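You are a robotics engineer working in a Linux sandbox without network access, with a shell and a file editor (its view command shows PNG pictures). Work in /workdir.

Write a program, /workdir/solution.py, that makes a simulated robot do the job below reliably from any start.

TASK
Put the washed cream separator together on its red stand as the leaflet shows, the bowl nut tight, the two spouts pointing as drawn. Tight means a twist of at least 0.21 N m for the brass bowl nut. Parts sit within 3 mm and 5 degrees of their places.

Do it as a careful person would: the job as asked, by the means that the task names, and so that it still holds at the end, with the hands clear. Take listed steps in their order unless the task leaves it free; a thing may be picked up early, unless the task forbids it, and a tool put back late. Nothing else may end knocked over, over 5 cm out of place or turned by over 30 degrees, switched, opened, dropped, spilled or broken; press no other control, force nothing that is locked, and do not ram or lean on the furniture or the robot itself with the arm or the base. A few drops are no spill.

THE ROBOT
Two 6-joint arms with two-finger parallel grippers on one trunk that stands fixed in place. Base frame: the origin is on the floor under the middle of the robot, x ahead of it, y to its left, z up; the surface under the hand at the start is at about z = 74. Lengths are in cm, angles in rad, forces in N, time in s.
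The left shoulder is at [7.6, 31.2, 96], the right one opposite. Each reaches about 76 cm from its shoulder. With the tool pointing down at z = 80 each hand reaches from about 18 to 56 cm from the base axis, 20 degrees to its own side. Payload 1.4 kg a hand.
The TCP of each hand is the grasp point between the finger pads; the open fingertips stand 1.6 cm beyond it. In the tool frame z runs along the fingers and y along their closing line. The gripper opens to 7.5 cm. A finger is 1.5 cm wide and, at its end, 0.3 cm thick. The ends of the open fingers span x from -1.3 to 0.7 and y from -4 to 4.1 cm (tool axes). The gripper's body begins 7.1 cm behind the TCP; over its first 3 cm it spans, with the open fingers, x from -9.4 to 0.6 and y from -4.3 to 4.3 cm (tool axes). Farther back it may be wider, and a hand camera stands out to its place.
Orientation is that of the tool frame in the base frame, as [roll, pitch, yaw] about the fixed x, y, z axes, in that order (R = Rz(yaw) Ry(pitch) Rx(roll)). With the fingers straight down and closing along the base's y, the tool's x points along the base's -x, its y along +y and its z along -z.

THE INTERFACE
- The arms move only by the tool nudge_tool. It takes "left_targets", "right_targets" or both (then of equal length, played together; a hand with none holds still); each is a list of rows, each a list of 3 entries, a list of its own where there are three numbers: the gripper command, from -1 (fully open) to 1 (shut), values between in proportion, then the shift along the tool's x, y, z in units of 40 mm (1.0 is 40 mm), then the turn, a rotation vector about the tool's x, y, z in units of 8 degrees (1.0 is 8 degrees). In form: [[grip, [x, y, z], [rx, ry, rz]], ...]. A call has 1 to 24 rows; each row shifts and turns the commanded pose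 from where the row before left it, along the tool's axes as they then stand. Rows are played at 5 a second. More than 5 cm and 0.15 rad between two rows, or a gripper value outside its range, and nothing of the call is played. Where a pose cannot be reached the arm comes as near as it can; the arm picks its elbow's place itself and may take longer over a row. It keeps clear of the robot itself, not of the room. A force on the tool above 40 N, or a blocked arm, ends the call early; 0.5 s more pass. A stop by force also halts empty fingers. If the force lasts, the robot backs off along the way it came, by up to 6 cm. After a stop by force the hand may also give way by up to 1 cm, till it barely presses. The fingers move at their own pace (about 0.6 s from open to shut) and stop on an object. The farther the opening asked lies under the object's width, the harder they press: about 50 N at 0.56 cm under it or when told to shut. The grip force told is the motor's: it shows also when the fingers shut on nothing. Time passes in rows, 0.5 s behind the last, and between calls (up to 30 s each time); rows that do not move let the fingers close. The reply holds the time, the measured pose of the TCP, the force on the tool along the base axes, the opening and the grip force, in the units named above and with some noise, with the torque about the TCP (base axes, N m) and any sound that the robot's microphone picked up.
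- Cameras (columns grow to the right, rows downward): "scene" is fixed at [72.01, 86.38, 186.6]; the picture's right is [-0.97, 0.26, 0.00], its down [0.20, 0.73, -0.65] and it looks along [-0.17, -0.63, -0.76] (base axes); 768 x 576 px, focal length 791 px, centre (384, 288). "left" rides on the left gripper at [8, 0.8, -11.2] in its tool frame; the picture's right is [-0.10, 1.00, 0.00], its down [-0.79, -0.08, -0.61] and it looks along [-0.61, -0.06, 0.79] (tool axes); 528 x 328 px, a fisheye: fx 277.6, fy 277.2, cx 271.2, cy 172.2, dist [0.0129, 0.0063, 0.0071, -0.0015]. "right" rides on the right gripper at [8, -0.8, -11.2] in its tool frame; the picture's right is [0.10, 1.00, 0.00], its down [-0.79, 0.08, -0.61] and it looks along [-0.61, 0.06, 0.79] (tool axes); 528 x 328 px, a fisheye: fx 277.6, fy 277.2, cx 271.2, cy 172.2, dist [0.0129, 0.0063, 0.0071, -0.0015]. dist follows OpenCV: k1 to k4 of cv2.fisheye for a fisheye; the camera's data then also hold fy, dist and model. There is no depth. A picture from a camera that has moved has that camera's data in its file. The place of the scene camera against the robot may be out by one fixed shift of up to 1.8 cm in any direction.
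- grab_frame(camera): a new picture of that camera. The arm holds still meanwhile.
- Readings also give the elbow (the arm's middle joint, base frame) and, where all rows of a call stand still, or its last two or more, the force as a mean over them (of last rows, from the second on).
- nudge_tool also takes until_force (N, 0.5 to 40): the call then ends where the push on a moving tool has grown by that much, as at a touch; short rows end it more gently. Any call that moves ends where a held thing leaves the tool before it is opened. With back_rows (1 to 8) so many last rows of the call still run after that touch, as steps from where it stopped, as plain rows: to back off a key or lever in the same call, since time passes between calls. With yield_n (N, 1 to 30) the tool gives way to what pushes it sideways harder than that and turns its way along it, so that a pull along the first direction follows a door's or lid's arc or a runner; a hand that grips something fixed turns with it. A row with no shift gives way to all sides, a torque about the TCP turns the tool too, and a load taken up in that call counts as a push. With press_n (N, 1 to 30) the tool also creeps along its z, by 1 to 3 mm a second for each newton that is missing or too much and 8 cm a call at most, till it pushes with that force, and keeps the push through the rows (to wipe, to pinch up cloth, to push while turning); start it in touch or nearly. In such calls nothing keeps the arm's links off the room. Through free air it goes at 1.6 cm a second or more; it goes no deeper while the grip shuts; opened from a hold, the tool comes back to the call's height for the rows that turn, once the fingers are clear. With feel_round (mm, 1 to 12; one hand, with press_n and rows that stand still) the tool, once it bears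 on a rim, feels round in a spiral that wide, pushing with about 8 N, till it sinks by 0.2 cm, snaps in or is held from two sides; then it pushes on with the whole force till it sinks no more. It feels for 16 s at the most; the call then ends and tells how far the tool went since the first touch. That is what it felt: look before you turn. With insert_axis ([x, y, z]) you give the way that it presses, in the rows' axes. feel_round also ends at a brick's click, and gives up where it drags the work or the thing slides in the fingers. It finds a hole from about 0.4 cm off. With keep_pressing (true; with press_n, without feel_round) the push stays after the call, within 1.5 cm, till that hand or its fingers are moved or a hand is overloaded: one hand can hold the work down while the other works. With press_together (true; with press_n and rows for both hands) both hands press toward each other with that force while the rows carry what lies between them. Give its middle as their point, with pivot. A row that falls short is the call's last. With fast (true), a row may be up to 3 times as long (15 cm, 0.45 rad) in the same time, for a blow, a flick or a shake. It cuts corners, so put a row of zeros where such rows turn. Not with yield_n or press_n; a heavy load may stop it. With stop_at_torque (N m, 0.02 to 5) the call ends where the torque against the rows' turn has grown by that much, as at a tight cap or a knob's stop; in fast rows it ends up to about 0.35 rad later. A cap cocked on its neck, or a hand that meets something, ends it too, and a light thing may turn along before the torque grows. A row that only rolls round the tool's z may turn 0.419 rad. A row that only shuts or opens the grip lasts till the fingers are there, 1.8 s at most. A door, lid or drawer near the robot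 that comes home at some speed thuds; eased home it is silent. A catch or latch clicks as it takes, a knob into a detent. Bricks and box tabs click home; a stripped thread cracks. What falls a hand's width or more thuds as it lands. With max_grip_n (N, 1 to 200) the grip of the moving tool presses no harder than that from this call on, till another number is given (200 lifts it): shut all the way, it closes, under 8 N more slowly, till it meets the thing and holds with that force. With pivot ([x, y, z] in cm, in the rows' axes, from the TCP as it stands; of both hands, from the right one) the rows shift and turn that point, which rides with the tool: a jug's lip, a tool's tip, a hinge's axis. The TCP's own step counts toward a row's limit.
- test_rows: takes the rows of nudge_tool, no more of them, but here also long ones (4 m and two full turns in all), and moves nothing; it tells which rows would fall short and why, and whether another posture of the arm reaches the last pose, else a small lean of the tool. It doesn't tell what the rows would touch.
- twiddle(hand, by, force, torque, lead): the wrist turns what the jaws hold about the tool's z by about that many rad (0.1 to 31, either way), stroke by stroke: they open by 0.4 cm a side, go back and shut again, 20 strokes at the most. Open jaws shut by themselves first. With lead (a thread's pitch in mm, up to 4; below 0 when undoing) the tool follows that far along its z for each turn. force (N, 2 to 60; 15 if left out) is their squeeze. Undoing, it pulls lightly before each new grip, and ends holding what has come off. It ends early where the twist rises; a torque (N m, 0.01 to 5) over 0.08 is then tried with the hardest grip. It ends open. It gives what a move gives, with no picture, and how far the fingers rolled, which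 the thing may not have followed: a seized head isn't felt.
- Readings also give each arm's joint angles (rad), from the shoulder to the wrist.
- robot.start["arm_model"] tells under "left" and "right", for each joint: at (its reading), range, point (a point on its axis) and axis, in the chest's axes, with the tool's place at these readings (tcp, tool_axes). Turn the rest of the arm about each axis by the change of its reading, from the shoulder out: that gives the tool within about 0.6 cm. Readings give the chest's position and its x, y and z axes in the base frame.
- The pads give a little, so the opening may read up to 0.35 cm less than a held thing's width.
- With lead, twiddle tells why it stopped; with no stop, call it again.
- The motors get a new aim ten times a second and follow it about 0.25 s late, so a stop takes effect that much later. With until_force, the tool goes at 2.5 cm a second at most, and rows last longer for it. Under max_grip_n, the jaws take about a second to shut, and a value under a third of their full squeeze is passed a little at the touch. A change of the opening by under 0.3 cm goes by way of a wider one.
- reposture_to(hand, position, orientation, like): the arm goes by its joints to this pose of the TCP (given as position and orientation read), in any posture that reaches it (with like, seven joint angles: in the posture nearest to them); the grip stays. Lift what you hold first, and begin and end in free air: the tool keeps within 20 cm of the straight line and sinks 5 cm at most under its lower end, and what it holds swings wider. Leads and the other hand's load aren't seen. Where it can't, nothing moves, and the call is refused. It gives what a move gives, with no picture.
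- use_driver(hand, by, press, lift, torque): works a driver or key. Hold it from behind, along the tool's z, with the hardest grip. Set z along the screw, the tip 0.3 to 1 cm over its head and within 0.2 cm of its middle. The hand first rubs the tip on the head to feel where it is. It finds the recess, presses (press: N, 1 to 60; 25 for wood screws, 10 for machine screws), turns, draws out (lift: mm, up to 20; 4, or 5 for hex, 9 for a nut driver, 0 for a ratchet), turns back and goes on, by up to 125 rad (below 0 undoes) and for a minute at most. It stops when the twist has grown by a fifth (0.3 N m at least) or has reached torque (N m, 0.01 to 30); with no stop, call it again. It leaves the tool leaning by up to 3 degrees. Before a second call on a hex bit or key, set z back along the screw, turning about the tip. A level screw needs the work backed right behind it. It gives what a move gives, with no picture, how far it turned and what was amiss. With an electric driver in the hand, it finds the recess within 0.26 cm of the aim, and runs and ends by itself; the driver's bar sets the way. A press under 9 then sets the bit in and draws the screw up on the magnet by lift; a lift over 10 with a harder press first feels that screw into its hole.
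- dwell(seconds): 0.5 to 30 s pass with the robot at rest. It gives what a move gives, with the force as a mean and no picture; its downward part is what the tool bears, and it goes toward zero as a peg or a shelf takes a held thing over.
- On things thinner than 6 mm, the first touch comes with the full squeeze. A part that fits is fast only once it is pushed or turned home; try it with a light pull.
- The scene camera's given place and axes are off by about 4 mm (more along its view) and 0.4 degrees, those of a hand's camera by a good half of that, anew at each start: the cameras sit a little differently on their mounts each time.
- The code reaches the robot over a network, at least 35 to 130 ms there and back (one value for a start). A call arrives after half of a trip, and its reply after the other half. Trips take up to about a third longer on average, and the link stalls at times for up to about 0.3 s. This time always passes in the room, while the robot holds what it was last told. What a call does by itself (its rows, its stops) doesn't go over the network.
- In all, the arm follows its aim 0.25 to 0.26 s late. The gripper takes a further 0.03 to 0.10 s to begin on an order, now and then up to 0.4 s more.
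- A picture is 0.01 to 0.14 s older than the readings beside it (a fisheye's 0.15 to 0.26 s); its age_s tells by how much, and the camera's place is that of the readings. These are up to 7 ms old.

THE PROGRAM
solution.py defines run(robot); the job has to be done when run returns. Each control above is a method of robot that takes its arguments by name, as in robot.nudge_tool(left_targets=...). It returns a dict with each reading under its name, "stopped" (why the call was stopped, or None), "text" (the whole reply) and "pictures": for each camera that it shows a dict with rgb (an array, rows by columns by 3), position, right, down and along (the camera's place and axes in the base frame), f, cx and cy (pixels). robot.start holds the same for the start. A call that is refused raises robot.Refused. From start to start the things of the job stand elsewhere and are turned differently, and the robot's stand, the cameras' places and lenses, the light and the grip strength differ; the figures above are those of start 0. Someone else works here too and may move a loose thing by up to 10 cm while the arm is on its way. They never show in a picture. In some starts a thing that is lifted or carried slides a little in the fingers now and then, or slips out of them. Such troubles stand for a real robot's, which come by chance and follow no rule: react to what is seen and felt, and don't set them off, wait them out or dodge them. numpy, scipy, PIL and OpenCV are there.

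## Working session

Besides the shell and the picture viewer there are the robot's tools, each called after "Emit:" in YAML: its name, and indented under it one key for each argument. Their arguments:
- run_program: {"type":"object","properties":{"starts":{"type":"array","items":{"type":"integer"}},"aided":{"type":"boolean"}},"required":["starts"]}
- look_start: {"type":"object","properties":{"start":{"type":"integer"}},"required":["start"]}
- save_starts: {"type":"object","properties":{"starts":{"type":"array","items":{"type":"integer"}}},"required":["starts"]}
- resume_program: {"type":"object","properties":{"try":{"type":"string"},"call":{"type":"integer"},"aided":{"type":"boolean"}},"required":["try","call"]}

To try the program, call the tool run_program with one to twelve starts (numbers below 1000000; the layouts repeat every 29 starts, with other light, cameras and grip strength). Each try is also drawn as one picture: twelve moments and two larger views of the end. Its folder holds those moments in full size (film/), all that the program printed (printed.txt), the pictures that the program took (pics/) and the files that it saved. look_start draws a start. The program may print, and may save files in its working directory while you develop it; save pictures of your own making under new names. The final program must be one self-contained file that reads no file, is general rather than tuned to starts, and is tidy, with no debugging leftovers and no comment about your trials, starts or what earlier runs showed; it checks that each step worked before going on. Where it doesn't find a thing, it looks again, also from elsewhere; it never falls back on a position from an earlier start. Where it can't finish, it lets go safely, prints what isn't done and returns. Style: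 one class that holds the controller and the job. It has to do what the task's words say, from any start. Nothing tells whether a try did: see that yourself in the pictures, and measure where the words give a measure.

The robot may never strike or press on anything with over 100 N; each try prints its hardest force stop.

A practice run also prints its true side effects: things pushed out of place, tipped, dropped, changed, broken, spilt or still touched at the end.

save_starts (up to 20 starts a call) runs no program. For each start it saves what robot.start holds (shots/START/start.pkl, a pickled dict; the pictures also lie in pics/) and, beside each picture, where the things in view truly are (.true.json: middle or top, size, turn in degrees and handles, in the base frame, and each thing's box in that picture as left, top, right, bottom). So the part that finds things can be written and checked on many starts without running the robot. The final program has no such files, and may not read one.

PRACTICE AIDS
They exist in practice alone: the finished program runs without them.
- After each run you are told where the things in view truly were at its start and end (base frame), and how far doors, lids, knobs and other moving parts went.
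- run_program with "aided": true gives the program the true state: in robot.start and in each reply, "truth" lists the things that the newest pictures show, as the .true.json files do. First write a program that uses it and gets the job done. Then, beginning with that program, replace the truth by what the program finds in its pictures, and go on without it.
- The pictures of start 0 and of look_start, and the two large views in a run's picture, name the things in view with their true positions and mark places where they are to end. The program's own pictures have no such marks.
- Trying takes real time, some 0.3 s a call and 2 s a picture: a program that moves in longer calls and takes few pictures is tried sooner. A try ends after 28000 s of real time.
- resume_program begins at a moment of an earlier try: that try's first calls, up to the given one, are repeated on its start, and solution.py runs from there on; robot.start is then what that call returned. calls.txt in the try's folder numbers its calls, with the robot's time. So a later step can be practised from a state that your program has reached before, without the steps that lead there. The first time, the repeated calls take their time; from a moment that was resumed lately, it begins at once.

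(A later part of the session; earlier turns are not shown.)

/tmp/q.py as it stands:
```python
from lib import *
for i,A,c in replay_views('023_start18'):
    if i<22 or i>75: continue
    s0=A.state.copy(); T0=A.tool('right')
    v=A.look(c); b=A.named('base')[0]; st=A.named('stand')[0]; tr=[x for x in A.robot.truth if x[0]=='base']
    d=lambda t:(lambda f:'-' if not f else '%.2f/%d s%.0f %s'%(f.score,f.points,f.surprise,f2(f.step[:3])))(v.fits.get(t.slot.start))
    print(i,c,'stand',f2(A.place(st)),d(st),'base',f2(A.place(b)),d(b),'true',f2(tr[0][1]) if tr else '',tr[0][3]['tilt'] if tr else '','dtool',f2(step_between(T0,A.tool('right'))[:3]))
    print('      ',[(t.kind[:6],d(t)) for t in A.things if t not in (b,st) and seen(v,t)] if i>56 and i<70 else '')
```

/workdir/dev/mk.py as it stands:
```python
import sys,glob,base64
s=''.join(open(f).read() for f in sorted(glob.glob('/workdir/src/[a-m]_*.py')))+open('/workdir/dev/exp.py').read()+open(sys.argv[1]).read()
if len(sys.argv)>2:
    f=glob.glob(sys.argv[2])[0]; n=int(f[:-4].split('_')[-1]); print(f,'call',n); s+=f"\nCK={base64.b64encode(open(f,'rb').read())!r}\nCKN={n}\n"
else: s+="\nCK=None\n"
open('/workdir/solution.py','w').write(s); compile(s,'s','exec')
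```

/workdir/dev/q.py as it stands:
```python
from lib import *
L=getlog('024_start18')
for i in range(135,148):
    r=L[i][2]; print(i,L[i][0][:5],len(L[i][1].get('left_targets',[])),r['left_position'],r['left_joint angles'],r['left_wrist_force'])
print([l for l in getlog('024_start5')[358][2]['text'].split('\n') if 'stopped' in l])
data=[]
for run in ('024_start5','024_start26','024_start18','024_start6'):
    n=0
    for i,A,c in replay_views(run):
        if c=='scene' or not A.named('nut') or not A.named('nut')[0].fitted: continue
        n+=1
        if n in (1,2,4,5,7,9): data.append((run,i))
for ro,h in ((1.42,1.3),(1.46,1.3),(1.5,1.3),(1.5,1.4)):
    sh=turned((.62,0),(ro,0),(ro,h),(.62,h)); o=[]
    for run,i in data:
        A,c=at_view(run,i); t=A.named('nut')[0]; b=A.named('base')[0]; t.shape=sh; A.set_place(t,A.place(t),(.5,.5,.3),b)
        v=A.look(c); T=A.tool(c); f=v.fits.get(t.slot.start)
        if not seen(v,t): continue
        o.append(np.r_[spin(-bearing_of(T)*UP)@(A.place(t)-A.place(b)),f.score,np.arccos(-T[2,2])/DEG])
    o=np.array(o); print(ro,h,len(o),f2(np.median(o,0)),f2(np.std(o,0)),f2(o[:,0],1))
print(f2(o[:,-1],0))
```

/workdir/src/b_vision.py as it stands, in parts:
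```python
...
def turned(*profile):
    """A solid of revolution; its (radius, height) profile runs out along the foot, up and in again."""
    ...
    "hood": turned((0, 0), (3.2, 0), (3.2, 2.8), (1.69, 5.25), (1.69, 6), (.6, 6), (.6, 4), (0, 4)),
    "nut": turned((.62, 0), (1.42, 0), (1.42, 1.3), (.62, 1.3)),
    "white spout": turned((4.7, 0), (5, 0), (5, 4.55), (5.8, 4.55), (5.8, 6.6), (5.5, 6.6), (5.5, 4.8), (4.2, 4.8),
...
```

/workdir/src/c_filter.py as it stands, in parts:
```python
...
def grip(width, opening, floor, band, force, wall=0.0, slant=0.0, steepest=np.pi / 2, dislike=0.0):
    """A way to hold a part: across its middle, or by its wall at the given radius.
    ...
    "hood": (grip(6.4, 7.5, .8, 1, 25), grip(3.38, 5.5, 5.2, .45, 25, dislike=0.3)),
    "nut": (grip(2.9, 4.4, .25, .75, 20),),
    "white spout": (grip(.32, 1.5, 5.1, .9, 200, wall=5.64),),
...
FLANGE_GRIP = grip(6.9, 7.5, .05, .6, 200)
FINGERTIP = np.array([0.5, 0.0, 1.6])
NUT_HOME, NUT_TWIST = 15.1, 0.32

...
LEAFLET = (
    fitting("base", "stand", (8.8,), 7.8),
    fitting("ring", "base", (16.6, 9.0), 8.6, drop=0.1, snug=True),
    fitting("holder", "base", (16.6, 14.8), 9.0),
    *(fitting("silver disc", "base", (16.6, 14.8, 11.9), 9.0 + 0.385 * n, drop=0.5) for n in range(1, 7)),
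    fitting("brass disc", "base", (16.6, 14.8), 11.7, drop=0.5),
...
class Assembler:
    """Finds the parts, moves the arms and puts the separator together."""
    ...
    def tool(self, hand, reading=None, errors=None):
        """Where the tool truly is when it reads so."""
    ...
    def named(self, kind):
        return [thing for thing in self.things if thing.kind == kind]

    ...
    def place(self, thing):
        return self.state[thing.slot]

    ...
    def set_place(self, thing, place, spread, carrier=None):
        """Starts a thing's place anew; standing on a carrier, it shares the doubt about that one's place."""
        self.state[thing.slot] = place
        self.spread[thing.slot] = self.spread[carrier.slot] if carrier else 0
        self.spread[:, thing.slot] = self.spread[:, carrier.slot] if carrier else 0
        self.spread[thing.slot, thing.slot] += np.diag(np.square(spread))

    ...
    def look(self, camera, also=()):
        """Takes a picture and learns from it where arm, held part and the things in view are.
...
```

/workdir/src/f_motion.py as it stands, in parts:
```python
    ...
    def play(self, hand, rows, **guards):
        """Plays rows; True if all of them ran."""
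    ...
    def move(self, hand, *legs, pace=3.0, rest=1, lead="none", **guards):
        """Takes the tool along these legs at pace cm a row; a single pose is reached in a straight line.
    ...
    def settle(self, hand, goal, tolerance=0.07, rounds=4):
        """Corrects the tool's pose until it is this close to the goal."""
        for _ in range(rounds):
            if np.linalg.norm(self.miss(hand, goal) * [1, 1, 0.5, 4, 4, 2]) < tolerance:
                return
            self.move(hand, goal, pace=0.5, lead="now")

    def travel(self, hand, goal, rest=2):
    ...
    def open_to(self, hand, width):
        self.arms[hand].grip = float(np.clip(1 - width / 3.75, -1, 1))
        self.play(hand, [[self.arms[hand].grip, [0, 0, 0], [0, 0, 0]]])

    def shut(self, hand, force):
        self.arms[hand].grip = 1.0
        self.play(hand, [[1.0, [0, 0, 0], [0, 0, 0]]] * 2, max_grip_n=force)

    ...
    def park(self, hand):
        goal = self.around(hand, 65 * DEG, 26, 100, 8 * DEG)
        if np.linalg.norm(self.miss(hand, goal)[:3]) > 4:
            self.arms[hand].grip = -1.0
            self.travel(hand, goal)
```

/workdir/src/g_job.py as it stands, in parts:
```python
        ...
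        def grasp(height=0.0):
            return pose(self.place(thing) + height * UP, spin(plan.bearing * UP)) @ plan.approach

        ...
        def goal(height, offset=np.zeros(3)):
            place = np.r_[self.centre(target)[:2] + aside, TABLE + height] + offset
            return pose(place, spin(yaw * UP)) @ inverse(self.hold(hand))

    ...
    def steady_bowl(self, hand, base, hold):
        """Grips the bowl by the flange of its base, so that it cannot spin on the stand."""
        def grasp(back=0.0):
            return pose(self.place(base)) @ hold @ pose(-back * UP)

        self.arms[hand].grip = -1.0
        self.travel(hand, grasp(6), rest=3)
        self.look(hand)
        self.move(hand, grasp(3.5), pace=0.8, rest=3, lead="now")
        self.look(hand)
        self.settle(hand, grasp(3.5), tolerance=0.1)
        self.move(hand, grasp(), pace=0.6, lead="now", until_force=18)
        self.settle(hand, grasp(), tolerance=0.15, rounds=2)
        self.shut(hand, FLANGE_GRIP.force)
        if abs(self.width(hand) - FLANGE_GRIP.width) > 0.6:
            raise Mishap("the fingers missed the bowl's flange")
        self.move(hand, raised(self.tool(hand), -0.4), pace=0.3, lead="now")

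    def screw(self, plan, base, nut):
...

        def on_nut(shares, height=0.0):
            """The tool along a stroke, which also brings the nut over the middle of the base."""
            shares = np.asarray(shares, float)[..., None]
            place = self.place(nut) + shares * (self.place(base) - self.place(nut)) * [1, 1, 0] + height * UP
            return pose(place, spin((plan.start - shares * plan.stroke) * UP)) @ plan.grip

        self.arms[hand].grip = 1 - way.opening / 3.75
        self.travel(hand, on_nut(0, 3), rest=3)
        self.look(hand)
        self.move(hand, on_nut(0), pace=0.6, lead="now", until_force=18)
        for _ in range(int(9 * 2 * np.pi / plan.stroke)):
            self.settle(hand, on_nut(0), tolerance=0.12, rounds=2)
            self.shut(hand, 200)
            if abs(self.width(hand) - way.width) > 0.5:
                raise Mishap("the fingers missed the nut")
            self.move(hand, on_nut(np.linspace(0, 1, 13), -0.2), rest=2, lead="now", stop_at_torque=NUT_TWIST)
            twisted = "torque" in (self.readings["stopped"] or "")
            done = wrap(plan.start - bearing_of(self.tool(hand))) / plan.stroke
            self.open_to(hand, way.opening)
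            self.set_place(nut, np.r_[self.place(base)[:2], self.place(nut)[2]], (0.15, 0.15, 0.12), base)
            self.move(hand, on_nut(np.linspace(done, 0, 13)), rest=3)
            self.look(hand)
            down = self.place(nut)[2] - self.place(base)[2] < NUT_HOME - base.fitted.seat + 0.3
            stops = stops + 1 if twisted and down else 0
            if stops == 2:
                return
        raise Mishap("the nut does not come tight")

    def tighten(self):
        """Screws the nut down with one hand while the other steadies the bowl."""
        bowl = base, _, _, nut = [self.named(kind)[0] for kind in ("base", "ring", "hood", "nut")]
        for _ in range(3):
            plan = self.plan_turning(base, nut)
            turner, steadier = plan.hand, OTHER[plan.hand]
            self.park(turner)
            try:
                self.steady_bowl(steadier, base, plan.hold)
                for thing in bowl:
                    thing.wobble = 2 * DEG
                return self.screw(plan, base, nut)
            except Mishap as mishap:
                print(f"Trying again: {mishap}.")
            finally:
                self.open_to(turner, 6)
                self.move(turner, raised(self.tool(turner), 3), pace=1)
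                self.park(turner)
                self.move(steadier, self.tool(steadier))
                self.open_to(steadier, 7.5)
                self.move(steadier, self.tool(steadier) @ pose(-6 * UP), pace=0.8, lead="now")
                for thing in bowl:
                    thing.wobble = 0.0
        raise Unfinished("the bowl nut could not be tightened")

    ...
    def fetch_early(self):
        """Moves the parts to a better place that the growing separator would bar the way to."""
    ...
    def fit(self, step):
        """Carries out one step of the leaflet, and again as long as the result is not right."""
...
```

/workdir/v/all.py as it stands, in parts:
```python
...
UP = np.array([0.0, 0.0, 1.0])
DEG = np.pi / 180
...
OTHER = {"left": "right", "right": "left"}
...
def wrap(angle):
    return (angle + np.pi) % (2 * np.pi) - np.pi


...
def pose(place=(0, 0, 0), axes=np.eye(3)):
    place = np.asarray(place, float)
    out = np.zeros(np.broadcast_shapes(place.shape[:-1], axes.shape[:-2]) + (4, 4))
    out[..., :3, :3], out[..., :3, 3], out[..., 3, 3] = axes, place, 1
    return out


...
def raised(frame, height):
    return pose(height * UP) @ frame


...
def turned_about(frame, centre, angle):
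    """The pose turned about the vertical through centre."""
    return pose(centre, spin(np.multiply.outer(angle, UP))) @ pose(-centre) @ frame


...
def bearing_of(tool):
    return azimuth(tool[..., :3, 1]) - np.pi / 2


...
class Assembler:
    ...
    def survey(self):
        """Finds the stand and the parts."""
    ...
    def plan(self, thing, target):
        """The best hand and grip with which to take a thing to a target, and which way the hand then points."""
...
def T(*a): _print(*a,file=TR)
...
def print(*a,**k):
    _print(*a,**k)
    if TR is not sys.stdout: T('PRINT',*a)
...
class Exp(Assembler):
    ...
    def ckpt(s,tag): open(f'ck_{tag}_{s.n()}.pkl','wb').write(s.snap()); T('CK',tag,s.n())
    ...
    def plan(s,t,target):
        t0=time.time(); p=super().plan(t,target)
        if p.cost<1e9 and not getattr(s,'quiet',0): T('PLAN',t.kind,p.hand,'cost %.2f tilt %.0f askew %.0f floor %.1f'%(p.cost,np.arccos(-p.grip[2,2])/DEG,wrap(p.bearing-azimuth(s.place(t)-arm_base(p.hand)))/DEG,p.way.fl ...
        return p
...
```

```bash
cd /workdir/dev; sed -i "s/r=L\[i\]\[2\]; print(i,L/r=L[i][2]; 'left_position' in r and print(i,L/" q.py; python q.py
```

```text
135 nudge 17 [39.29, -31.98, 85.14] [1.089, 1.138, 0.0, 1.203, -0.565, 1.625, 0.026] [-2.3, 6.9, 1.3]
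137 nudge 7 [40.74, -34.82, 84.76] [1.087, 1.297, 0.0, 0.89, -0.415, 1.613, 0.026] [-4.4, 7.1, 2.1]
139 nudge 3 [40.28, -34.2, 83.67] [1.089, 1.281, 0.0, 0.951, -0.443, 1.613, 0.026] [3.6, -7.6, -2.2]
140 nudge 3 [40.5, -34.52, 84.6] [1.087, 1.281, 0.0, 0.929, -0.436, 1.613, 0.026] [-0.3, 2.9, -1.5]
141 nudge 2 [40.49, -34.47, 84.45] [1.086, 1.281, 0.0, 0.935, -0.445, 1.604, 0.03] [-0.4, 1.0, -0.3]
142 nudge 13 [42.03, -37.22, 83.44] [1.086, 1.585, 0.0, 0.375, -0.216, 1.607, 0.033] [-2.1, 4.9, 1.6]
143 nudge 10 [41.96, -37.16, 83.13] [1.086, 1.607, 0.0, 0.326, -0.176, 1.607, 0.031] [-1.8, 3.8, 8.1]
144 nudge 7 [42.06, -37.22, 82.63] [1.084, 1.644, 0.0, 0.283, -0.18, 1.607, 0.031] [-0.2, -0.7, 10.2]
145 nudge 2 [42.02, -37.13, 82.49] [1.084, 1.639, 0.0, 0.295, -0.18, 1.606, 0.031] [-1.4, 1.2, 10.9]
146 nudge 5 [42.17, -37.34, 82.82] [1.084, 1.632, 0.0, 0.333, -0.255, 1.607, 0.03] [-8.9, 12.9, 13.6]
147 nudge 0 [42.19, -37.37, 82.9] [1.084, 1.66, 0.0, 0.265, -0.204, 1.609, 0.03] [-9.2, 15.2, 13.1]
['stopped in row 4 (left hand): the torque grew by the amount asked; the commanded pose is now the measured one']
1.42 1.3 21 (0.21 0.04 8.07 0.57 30.47) (0.19 0.08 0.15 0.09 31.53) (0.2 0.1 0.2 0.2 0.2 0.2 0.5 0.3 0.2 0.4 0.4 -0.2 0.2 0.2 0.3 0.3 0.3 -0.1 -0.1 -0.1 -0.1)
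1.46 1.3 21 (0.34 0.01 8.01 0.56 30.47) (0.23 0.09 0.25 0.10 31.53) (0.3 0.2 0.3 0.3 0.4 0.4 0.7 0.4 0.5 0.6 0.7 -0.1 0.4 0.3 0.4 0.4 0.3 -0.0 0.1 -0.0 -0.1)
1.5 1.3 21 (0.44 0.02 7.93 0.56 30.47) (0.26 0.09 0.33 0.10 31.53) (0.5 0.3 0.4 0.4 0.6 0.6 0.9 0.6 0.6 0.6 0.9 -0.1 0.4 0.5 0.5 0.4 0.4 0.1 0.2 0.1 0.0)
1.5 1.4 21 (0.52 0.03 7.65 0.54 30.47) (0.40 0.12 0.32 0.09 31.54) (0.9 1.0 1.2 1.4 1.1 0.9 0.9 0.6 0.5 0.5 1.1 0.2 0.3 0.3 0.4 0.3 0.5 0.8 0.2 0.2 -0.1)
(30 57 57 57 58 24 0 0 0 0 29 78 0 0 0 0 36 77 77 78 78)
```

```bash
cd /workdir; python - <<'E'
def sub(f,a,b,n=1):
    s=open(f).read(); assert s.count(a)>=1,(f,a); open(f,'w').write(s.replace(a,b) if n==0 else s.replace(a,b,n))
sub('src/b_vision.py','turned((.62, 0), (1.42, 0), (1.42, 1.3), (.62, 1.3))','turned((.62, 0), (1.39, 0), (1.39, 1.3), (.62, 1.3))')
f='src/c_filter.py'
sub(f,'grip(2.9, 4.4, .25, .75, 20)','grip(2.9, 4.4, .35, .65, 20)')
sub(f,'NUT_HOME, NUT_TWIST = 15.1, 0.32','NUT_HOME, NUT_PITCH, NUT_TWIST = 15.1, 0.15, 0.32')
f='src/f_motion.py'
sub(f,'''        """Corrects the tool's pose until it is this close to the goal."""
        for _ in range(rounds):
            if np.linalg.norm(self.miss(hand, goal) * [1, 1, 0.5, 4, 4, 2]) < tolerance:
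                return
            self.move(hand, goal, pace=0.5, lead="now")
''','''        """Corrects the tool's pose until it is this close to the goal, unless that makes it worse."""
        before = np.inf
        for _ in range(rounds):
            miss = np.linalg.norm(self.miss(hand, goal) * [1, 1, 0.5, 4, 4, 2])
            if miss < tolerance or miss > 1.5 * before + 0.3:
                return
            self.move(hand, goal, pace=0.5, lead="now")
            before = miss

    def push(self, hand, shift, **guards):
        """Shifts the command by a little, wherever the tool is."""
        arm = self.arms[hand]
        row = [arm.grip, (shift @ arm.aim[:3, :3] / 12).tolist(), [0, 0, 0]]
        arm.aim = pose(shift) @ arm.aim
        self.play(hand, [row] * 3, **guards)
''')
f='src/g_job.py'
sub(f,'''        self.move(hand, grasp(), pace=0.6, lead="now", until_force=18)
        self.settle(hand, grasp(), tolerance=0.15, rounds=2)
        self.shut(hand, FLANGE_GRIP.force)''','''        if self.move(hand, grasp(), pace=0.6, lead="now", until_force=18):
            self.settle(hand, grasp(), tolerance=0.15, rounds=1)
        self.shut(hand, FLANGE_GRIP.force)''')
sub(f,'''        self.move(hand, raised(self.tool(hand), -0.4), pace=0.3, lead="now")
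''','''        self.push(hand, -0.5 * UP, until_force=15)
''')
sub(f,'''                self.move(steadier, self.tool(steadier))
''','''                self.push(steadier, 0.5 * UP)
''')
sub(f,'''            self.set_place(nut, np.r_[self.place(base)[:2], self.place(nut)[2]], (0.15, 0.15, 0.12), base)
''','''            height = max(self.place(nut)[2] - NUT_PITCH * done * plan.stroke / (2 * np.pi), home())
            self.set_place(nut, np.r_[self.place(base)[:2], height], (0.2, 0.2, 0.03), base)
''')
sub(f,'''            down = self.place(nut)[2] - self.place(base)[2] < NUT_HOME - base.fitted.seat + 0.3
            stops = stops + 1 if twisted and down else 0
''','''            stops = stops + 1 if twisted and self.place(nut)[2] < home() + 0.4 else 0
''')
sub(f,'''        def on_nut(shares''','''        def home():
            return self.place(base)[2] - base.fitted.seat + NUT_HOME

        def on_nut(shares''')
sub(f,'int(9 * 2 * np.pi','int(11 * 2 * np.pi')
E
cd dev; cat > k4.py <<'E'
def curve(A,h,sign,n):
    arm=A.arms[h]; P=A.place(A.named('nut')[0]).copy(); A.shut(h,200); T0=A.tool(h,arm.aim); b0=bearing_of(A.tool(h)); o=[]
    for k in range(n+1):
        A.play(h,[[1.,[0,0,0],[0,0,0]]]) if k==0 else Assembler.move(A,h,turned_about(T0,P,sign*k*3*DEG),rest=3)
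        r=A.readings; o.append('%.0f:%.2f/%.2f'%(wrap(bearing_of(A.tool(h))-b0)/DEG,r[h+'_ft_torque'][2],r[OTHER[h]+'_ft_torque'][2]))
    T('CURVE',sign,*o); A.open_to(h,4.4); A.look(h)
def screw(s,plan,base,nut):
    Assembler.screw(s,plan,base,nut); h=plan.hand
    curve(s,h,-1,14); curve(s,h,1,14); curve(s,h,-1,4)
Exp.screw=screw
def job(A):
    A.survey(); A.ckpt('survey')
    for k in (0,1,10,11): A.fit(LEAFLET[k])
    A.tighten(); A.park('left'); A.park('right'); A.look('scene')
def job2(A):
    A.survey(); A.ckpt('survey'); A.fetch_early()
    for step in LEAFLET[12:]: A.fit(step)
    A.park('left'); A.park('right'); A.look('scene')
job1=job
def job(A):
    p=np.round(A.readings['right_position'][0],2)
    (job1 if any(abs(p-x)<.05 for x in NUTS) else job2)(A)
E
python - <<'E'
import pickle
x=[round(pickle.load(open(f'../shots/{s}/start.pkl','rb'))['right_position'][0],2) for s in range(29)]
print(x); open('k4.py','a').write(f'NUTS={[x[s] for s in (6,28,3)]}\n')
E
tail -1 k4.py; python mk.py k4.py
```

```text
[26.08, 29.37, 31.63, 29.7, 27.32, 26.26, 29.44, 29.36, 29.53, 25.44, 29.85, 28.68, 27.44, 29.53, 30.23, 27.01, 26.74, 26.29, 26.05, 26.92, 27.13, 29.86, 29.78, 26.0, 27.1, 27.56, 27.01, 29.68, 28.47]
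NUTS=[29.44, 28.47, 29.7]
```

Emit:
run_program:
  starts: [6,28,0,12,10,18,35]
  aided: true

```text
start 6: the program ran to its end; ended at 792 s after 415 calls; force stops 0; side effects: none; picture: runs/025_start6/film.png
truly, at the start (base frame, cm): bowl base middle [62.3, 21.7, 78.4], turned 35.0 degrees; black sealing ring middle [44.6, 10.0, 75.6], turned -116.0 degrees; disc holder middle [59.3, -6.2, 76.3], turned -177.0 degrees; silver disc middle [42.3, 45.6, 77.7], turned -90.0 degrees; silver disc middle [42.3, 37.2, 77.7], turned -90.0 degrees; silver disc middle [42.3, 20.4, 77.7], turned -90.0 degrees; silver disc middle [50.7, 45.6, 77.7], turned -90.0 degrees; silver disc middle [50.7, 37.2, 77.7], turned -90.0 degrees; silver disc middle [50.7, 28.8, 77.7], turned -90.0 degrees; brass disc middle [42.3, 28.8, 78.2], turned -90.0 degrees; bowl hood middle [76.4, 23.5, 77.0], turned 4.0 degrees; white milk spout middle [64.5, 39.2, 77.3], turned -91.0 degrees; yellow cream spout middle [45.3, -31.5, 76.0], turned 110.0 degrees; blue float chamber middle [73.6, 2.4, 75.8], turned -180.0 degrees; orange float middle [42.6, -13.7, 75.0], turned 62.0 degrees; milk tank middle [67.4, -23.3, 78.2], turned -67.0 degrees
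truly, at the end (base frame, cm): bowl base middle [58.0, 8.0, 86.2], turned 44.0 degrees; black sealing ring middle [58.0, 8.0, 82.8], turned -91.0 degrees; disc holder middle [59.3, -6.2, 76.3], turned -177.0 degrees; silver disc middle [42.3, 45.6, 77.7], turned -90.0 degrees; silver disc middle [42.3, 37.2, 77.7], turned -90.0 degrees; silver disc middle [42.3, 20.4, 77.7], turned -90.0 degrees; silver disc middle [50.7, 45.6, 77.7], turned -90.0 degrees; silver disc middle [50.7, 37.2, 77.7], turned -90.0 degrees; silver disc middle [50.7, 28.8, 77.7], turned -90.0 degrees; brass disc middle [42.3, 28.8, 78.2], turned -90.0 degrees; bowl hood middle [58.0, 8.1, 86.1], turned -9.0 degrees; white milk spout middle [64.5, 39.2, 77.3], turned -91.0 degrees; yellow cream spout middle [45.3, -31.5, 76.0], turned 110.0 degrees; blue float chamber middle [73.6, 2.4, 75.8], turned -180.0 degrees; orange float middle [42.6, -13.7, 75.0], turned 62.0 degrees; milk tank middle [67.4, -23.3, 78.2], turned -67.0 degrees
calls 415 real 1662 cpu 160

start 28: the program ran to its end; ended at 780 s after 272 calls; force stops 0; side effects: none; picture: runs/025_start28/film.png
truly, at the start (base frame, cm): bowl base middle [69.0, 13.8, 78.4], turned -60.0 degrees; black sealing ring middle [41.6, 3.3, 75.6], turned -96.0 degrees; disc holder middle [38.3, -6.5, 76.3], turned 71.0 degrees; silver disc middle [41.5, 39.2, 77.7], turned -89.0 degrees; silver disc middle [41.7, 30.8, 77.7], turned -89.0 degrees; silver disc middle [42.1, 14.0, 77.7], turned -89.0 degrees; silver disc middle [49.9, 39.4, 77.7], turned -89.0 degrees; silver disc middle [50.1, 31.0, 77.7], turned -89.0 degrees; silver disc middle [50.3, 22.6, 77.7], turned -89.0 degrees; brass disc middle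 [41.9, 22.4, 78.2], turned -89.0 degrees; bowl hood middle [70.4, 0.2, 77.0], turned 8.0 degrees; white milk spout middle [72.6, 32.9, 77.3], turned -116.0 degrees; yellow cream spout middle [49.8, -26.0, 76.0], turned -172.0 degrees; blue float chamber middle [70.8, -12.9, 75.8], turned -65.0 degrees; orange float middle [52.6, -9.7, 75.0], turned 138.0 degrees; milk tank middle [80.4, -36.3, 78.2], turned 48.0 degrees
truly, at the end (base frame, cm): bowl base middle [71.4, -6.2, 76.0], turned -114.0 degrees; black sealing ring middle [58.5, 2.8, 81.2], turned -99.0 degrees; silver disc middle [41.5, 39.2, 77.7], turned -89.0 degrees; silver disc middle [41.7, 30.8, 77.7], turned -89.0 degrees; silver disc middle [42.1, 14.2, 77.7], turned -94.0 degrees; silver disc middle [49.9, 39.4, 77.7], turned -89.0 degrees; silver disc middle [50.1, 31.0, 77.7], turned -89.0 degrees; silver disc middle [50.3, 22.6, 77.7], turned -89.0 degrees; brass disc middle [41.9, 22.4, 78.2], turned -89.0 degrees; bowl hood middle [58.3, 2.7, 84.5], turned 28.0 degrees; white milk spout middle [72.6, 32.9, 77.3], turned -116.0 degrees; yellow cream spout middle [49.8, -26.0, 76.0], turned -172.0 degrees; blue float chamber middle [71.0, -13.3, 75.8], turned -66.0 degrees; orange float middle [52.6, -9.7, 75.0], turned 138.0 degrees; milk tank middle [80.4, -36.3, 78.2], turned 48.0 degrees; black tank stopper middle [50.5, 14.2, 80.1], turned -89.0 degrees
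Trying again: the hood is not where it was.
Trying again: the hood is not where it was.
Trying again: the hood is not where it was.
Trying again: the hood is not where it was.
Trying again: the fingers missed the bowl's flange.
Trying again: the fingers missed the bowl's flange.
Trying again: the fingers missed the bowl's flange.
 (job1 if any(abs(p-x)<.05 for x in NUTS) else job2)(A)
    ~~~~~~~~~~~~~~~~~~~~~~~~~~~~~~~~~~~~~~~~~~~~~~~~~~~^^^
  File "solution.py", line 1913, in job
    A.tighten(); A.park('left'); A.park('right'); A.look('scene')
    ~~~~~~~~~^^
  File "solution.py", line 1718, in tighten
    raise Unfinished("the bowl nut could not be tightened")
<run_path>.Unfinished: the bowl nut could not be tightened

calls 272 real 1470 cpu 384

start 0: the program ran to its end; ended at 554 s after 229 calls; force stops 0; side effects: none; picture: runs/025_start0/film.png
truly, at the start (base frame, cm): bowl base middle [60.8, -3.6, 78.4], turned -39.0 degrees; black sealing ring middle [37.8, 6.0, 75.6], turned -128.0 degrees; disc holder middle [23.9, -1.3, 76.3], turned -116.0 degrees; silver disc middle [62.1, 31.7, 77.7], turned -137.0 degrees; silver disc middle [55.9, 26.0, 77.7], turned -137.0 degrees; silver disc middle [43.7, 14.5, 77.7], turned -137.0 degrees; silver disc middle [67.8, 25.6, 77.7], turned -137.0 degrees; silver disc middle [61.7, 19.8, 77.7], turned -137.0 degrees; silver disc middle [55.6, 14.1, 77.7], turned -137.0 degrees; brass disc middle [49.8, 20.2, 78.2], turned -137.0 degrees; bowl hood middle [66.2, -15.8, 77.0], turned -55.0 degrees; white milk spout middle [76.1, 5.9, 77.3], turned 99.0 degrees; yellow cream spout middle [27.4, -15.3, 76.0], turned 51.0 degrees; blue float chamber middle [51.4, -24.9, 75.8], turned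 50.0 degrees; orange float middle [34.2, -36.3, 75.0], turned 149.0 degrees; milk tank middle [38.1, -53.7, 78.2], turned -45.0 degrees
truly, at the end (base frame, cm): bowl base middle [60.8, -3.6, 78.4], turned -39.0 degrees; black sealing ring middle [37.8, 6.0, 75.6], turned -128.0 degrees; disc holder middle [23.9, -1.3, 76.3], turned -116.0 degrees; silver disc middle [62.1, 31.7, 77.7], turned -137.0 degrees; silver disc middle [55.9, 26.0, 77.7], turned -137.0 degrees; silver disc middle [43.7, 14.5, 77.7], turned -137.0 degrees; silver disc middle [67.8, 25.6, 77.7], turned -137.0 degrees; silver disc middle [61.7, 19.8, 77.7], turned -137.0 degrees; silver disc middle [55.6, 14.1, 77.7], turned -137.0 degrees; brass disc middle [49.8, 20.2, 78.2], turned -137.0 degrees; bowl hood middle [66.2, -15.8, 77.0], turned -55.0 degrees; white milk spout middle [48.7, -5.0, 84.3], turned 45.0 degrees; yellow cream spout middle [44.6, -9.0, 89.0], turned -137.0 degrees; blue float chamber middle [46.6, -7.0, 92.2], turned 71.0 degrees; orange float middle [46.8, -7.0, 92.4], turned -160.0 degrees; milk tank middle [46.5, -7.1, 97.6], turned 19.0 degrees
Trying again: the plug has slipped out of the fingers.
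calls 229 real 1220 cpu 278

start 12: the program ran to its end; ended at 828 s after 329 calls; force stops 0; side effects: none; picture: runs/025_start12/film.png
truly, at the start (base frame, cm): bowl base middle [62.4, 24.4, 78.4], turned 68.0 degrees; black sealing ring middle [43.7, 10.0, 75.6], turned -81.0 degrees; disc holder middle [40.2, -7.8, 76.3], turned -114.0 degrees; silver disc middle [43.3, 45.6, 77.7], turned -92.0 degrees; silver disc middle [42.9, 37.2, 77.7], turned -92.0 degrees; silver disc middle [42.3, 20.4, 77.7], turned -92.0 degrees; silver disc middle [51.7, 45.3, 77.7], turned -92.0 degrees; silver disc middle [51.3, 36.9, 77.7], turned -92.0 degrees; silver disc middle [51.0, 28.5, 77.7], turned -92.0 degrees; brass disc middle [42.6, 28.8, 78.2], turned -92.0 degrees; bowl hood middle [73.4, 17.6, 77.0], turned 158.0 degrees; white milk spout middle [79.7, 37.9, 77.3], turned -146.0 degrees; yellow cream spout middle [44.9, -26.1, 76.0], turned 51.0 degrees; blue float chamber middle [65.6, -7.4, 75.8], turned 121.0 degrees; orange float middle [51.8, -5.7, 75.0], turned -59.0 degrees; milk tank middle [71.5, -25.5, 78.2], turned -90.0 degrees
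truly, at the end (base frame, cm): bowl base middle [62.4, 24.4, 78.4], turned 68.0 degrees; black sealing ring middle [43.7, 10.0, 75.6], turned -81.0 degrees; disc holder middle [40.2, -7.8, 76.3], turned -114.0 degrees; silver disc middle [43.3, 45.6, 77.7], turned -92.0 degrees; silver disc middle [42.9, 37.2, 77.7], turned -92.0 degrees; silver disc middle [42.3, 20.4, 77.7], turned -92.0 degrees; silver disc middle [51.7, 45.3, 77.7], turned -92.0 degrees; silver disc middle [51.3, 36.9, 77.7], turned -92.0 degrees; silver disc middle [51.0, 28.5, 77.7], turned -92.0 degrees; brass disc middle [42.6, 28.8, 78.2], turned -92.0 degrees; bowl hood middle [73.4, 17.6, 77.0], turned 158.0 degrees; white milk spout middle [58.0, 10.9, 84.3], turned 90.0 degrees; yellow cream spout middle [57.9, 5.3, 89.0], turned -89.0 degrees; blue float chamber middle [57.8, 8.3, 92.2], turned 131.0 degrees; milk tank middle [57.8, 8.3, 97.6], turned -86.0 degrees; black tank stopper middle [57.8, 8.4, 99.1], turned -105.0 degrees
Trying again: the white spout is not where it was.
~~~~~~~~~~~~~~~~~~~~~~~~~~~~~~~~~~~~~^^^
  File "solution.py", line 1917, in job2
    A.park('left'); A.park('right'); A.look('scene')
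    ~~~~~~^^^^^^^^
  File "solution.py", line 1473, in park
    self.travel(hand, goal)
    ~~~~~~~~~~~^^^^^^^^^^^^
  File "solution.py", line 1454, in travel
    raise Mishap(f"the {hand} arm stopped on its way")
<run_path>.Mishap: the left arm stopped on its way

calls 329 real 1551 cpu 380

start 10: the program ran to its end; ended at 321 s after 115 calls; force stops 0; side effects: sep cream is still touched; picture: runs/025_start10/film.png
truly, at the start (base frame, cm): bowl base middle [58.2, 27.7, 78.4], turned 12.0 degrees; black sealing ring middle [39.9, 8.1, 75.6], turned -95.0 degrees; disc holder middle [62.9, 5.2, 76.3], turned -164.0 degrees; silver disc middle [40.2, 45.6, 77.7], turned -98.0 degrees; silver disc middle [39.0, 37.3, 77.7], turned -98.0 degrees; silver disc middle [36.7, 20.7, 77.7], turned -98.0 degrees; silver disc middle [48.5, 44.5, 77.7], turned -98.0 degrees; silver disc middle [47.4, 36.2, 77.7], turned -98.0 degrees; silver disc middle [46.2, 27.8, 77.7], turned -98.0 degrees; brass disc middle [37.9, 29.0, 78.2], turned -98.0 degrees; bowl hood middle [68.4, 24.4, 77.0], turned 81.0 degrees; white milk spout middle [64.0, 41.9, 77.3], turned -20.0 degrees; yellow cream spout middle [40.9, -30.8, 76.0], turned 124.0 degrees; blue float chamber middle [58.0, -6.6, 75.8], turned -85.0 degrees; orange float middle [71.9, 3.7, 75.0], turned 49.0 degrees; milk tank middle [72.0, -28.5, 78.2], turned -1.0 degrees
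truly, at the end (base frame, cm): bowl base middle [58.2, 27.7, 78.4], turned 12.0 degrees; black sealing ring middle [39.9, 8.1, 75.6], turned -95.0 degrees; disc holder middle [62.9, 5.2, 76.3], turned -164.0 degrees; silver disc middle [40.2, 45.6, 77.7], turned -98.0 degrees; silver disc middle [39.0, 37.3, 77.7], turned -98.0 degrees; silver disc middle [48.5, 44.5, 77.7], turned -98.0 degrees; silver disc middle [47.4, 36.2, 77.7], turned -98.0 degrees; bowl hood middle [68.4, 24.4, 77.0], turned 81.0 degrees; white milk spout middle [53.1, 10.8, 84.3], turned 90.0 degrees; yellow cream spout middle [41.0, -30.5, 78.1], turned 122.0 degrees; blue float chamber middle [58.0, -6.6, 75.8], turned -85.0 degrees; orange float middle [43.0, -9.6, 75.0], turned 41.0 degrees; milk tank middle [72.0, -28.5, 78.2], turned -1.0 degrees; brass bowl nut middle [39.3, -1.5, 74.6], turned 60.0 degrees; blue cold pack middle [57.0, -39.5, 74.8], turned -6.0 degrees; white mailer left inner wall middle [46.5, -50.8, 74.1], turned to 0.0 degrees (shut 90.0, open 0.0)
truly, parts that move: white mailer left inner wall turns from 90 (shut) to 0 (open) degrees: 0 at the start, 0 to 0 on the way, 0 at the end
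        ~~~~~~~~~~~~~~~~~~~~~^^^^^^^^^^^^^^^
  File "solution.py", line 1826, in f
    if n=='grab_frame': s.truth=truth_list(r.get('truth',[]))
                                ~~~~~~~~~~^^^^^^^^^^^^^^^^^^^
  File "solution.py", line 1809, in truth_list
    p=np.array(t['centre'][:2]+t['foot_top_z'][:1]); a=np.radians(t['yaw'])
                               ~^^^^^^^^^^^^^^
KeyError: 'foot_top_z'

calls 115 real 725 cpu 180

start 18: the program ran to its end; ended at 543 s after 245 calls; force stops 0; side effects: none; picture: runs/025_start18/film.png
truly, at the start (base frame, cm): bowl base middle [57.7, -36.1, 78.4], turned -136.0 degrees; black sealing ring middle [33.3, -29.5, 75.6], turned -128.0 degrees; disc holder middle [54.8, -46.9, 76.3], turned 150.0 degrees; silver disc middle [56.3, 0.1, 77.7], turned -131.0 degrees; silver disc middle [50.8, -6.2, 77.7], turned -131.0 degrees; silver disc middle [39.8, -18.9, 77.7], turned -131.0 degrees; silver disc middle [62.6, -5.4, 77.7], turned -131.0 degrees; silver disc middle [57.1, -11.7, 77.7], turned -131.0 degrees; silver disc middle [51.6, -18.1, 77.7], turned -131.0 degrees; brass disc middle [45.3, -12.6, 78.2], turned -131.0 degrees; bowl hood middle [66.9, -41.1, 77.0], turned -59.0 degrees; white milk spout middle [78.9, -34.4, 77.3], turned 138.0 degrees; yellow cream spout middle [18.1, -49.7, 76.0], turned -52.0 degrees; blue float chamber middle [42.7, -60.3, 75.8], turned -77.0 degrees; orange float middle [27.2, -39.4, 75.0], turned -66.0 degrees; milk tank middle [29.0, -72.1, 78.2], turned -135.0 degrees
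truly, at the end (base frame, cm): bowl base middle [57.7, -36.1, 78.4], turned -136.0 degrees; black sealing ring middle [33.3, -29.5, 75.6], turned -128.0 degrees; disc holder middle [54.8, -46.9, 76.3], turned 150.0 degrees; silver disc middle [56.3, 0.1, 77.7], turned -131.0 degrees; silver disc middle [50.8, -6.2, 77.7], turned -131.0 degrees; silver disc middle [39.8, -18.9, 77.7], turned -131.0 degrees; silver disc middle [62.6, -5.4, 77.7], turned -131.0 degrees; silver disc middle [57.1, -11.7, 77.7], turned -131.0 degrees; silver disc middle [51.6, -18.1, 77.7], turned -131.0 degrees; brass disc middle [45.3, -12.6, 78.2], turned -131.0 degrees; bowl hood middle [66.9, -41.1, 77.0], turned -59.0 degrees; white milk spout middle [45.0, -36.9, 84.3], turned 46.0 degrees; yellow cream spout middle [41.0, -40.9, 89.0], turned -134.0 degrees; blue float chamber middle [42.8, -38.8, 92.2], turned -70.0 degrees; orange float middle [42.7, -38.8, 92.4], turned -9.0 degrees; milk tank middle [42.7, -38.8, 97.6], turned -90.0 degrees
calls 245 real 1243 cpu 278

start 35: the program ran to its end; ended at 844 s after 433 calls; force stops 0; side effects: none; picture: runs/025_start35/film.png
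truly, at the start (base frame, cm): bowl base middle [62.3, 21.7, 78.4], turned 35.0 degrees; black sealing ring middle [44.6, 10.0, 75.6], turned -116.0 degrees; disc holder middle [59.3, -6.2, 76.3], turned -177.0 degrees; silver disc middle [42.3, 45.6, 77.7], turned -90.0 degrees; silver disc middle [42.3, 37.2, 77.7], turned -90.0 degrees; silver disc middle [42.3, 20.4, 77.7], turned -90.0 degrees; silver disc middle [50.7, 45.6, 77.7], turned -90.0 degrees; silver disc middle [50.7, 37.2, 77.7], turned -90.0 degrees; silver disc middle [50.7, 28.8, 77.7], turned -90.0 degrees; brass disc middle [42.3, 28.8, 78.2], turned -90.0 degrees; bowl hood middle [76.4, 23.5, 77.0], turned 4.0 degrees; white milk spout middle [64.5, 39.2, 77.3], turned -91.0 degrees; yellow cream spout middle [45.3, -31.5, 76.0], turned 110.0 degrees; blue float chamber middle [73.6, 2.4, 75.8], turned -180.0 degrees; orange float middle [42.6, -13.7, 75.0], turned 62.0 degrees; milk tank middle [67.4, -23.3, 78.2], turned -67.0 degrees
truly, at the end (base frame, cm): bowl base middle [58.0, 8.0, 86.2], turned 44.0 degrees; black sealing ring middle [58.0, 8.0, 82.8], turned -91.0 degrees; disc holder middle [59.3, -6.2, 76.3], turned -177.0 degrees; silver disc middle [42.3, 45.6, 77.7], turned -90.0 degrees; silver disc middle [42.3, 37.2, 77.7], turned -90.0 degrees; silver disc middle [42.3, 20.4, 77.7], turned -90.0 degrees; silver disc middle [50.7, 45.6, 77.7], turned -90.0 degrees; silver disc middle [50.7, 37.2, 77.7], turned -90.0 degrees; silver disc middle [50.7, 28.8, 77.7], turned -90.0 degrees; brass disc middle [42.3, 28.8, 78.2], turned -90.0 degrees; bowl hood middle [58.0, 7.9, 86.1], turned -127.0 degrees; white milk spout middle [64.5, 39.2, 77.3], turned -91.0 degrees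; yellow cream spout middle [45.3, -31.5, 76.0], turned 110.0 degrees; blue float chamber middle [73.6, 2.4, 75.8], turned -180.0 degrees; orange float middle [42.6, -13.7, 75.0], turned 62.0 degrees; milk tank middle [67.4, -23.3, 78.2], turned -67.0 degrees
calls 433 real 1734 cpu 172
```

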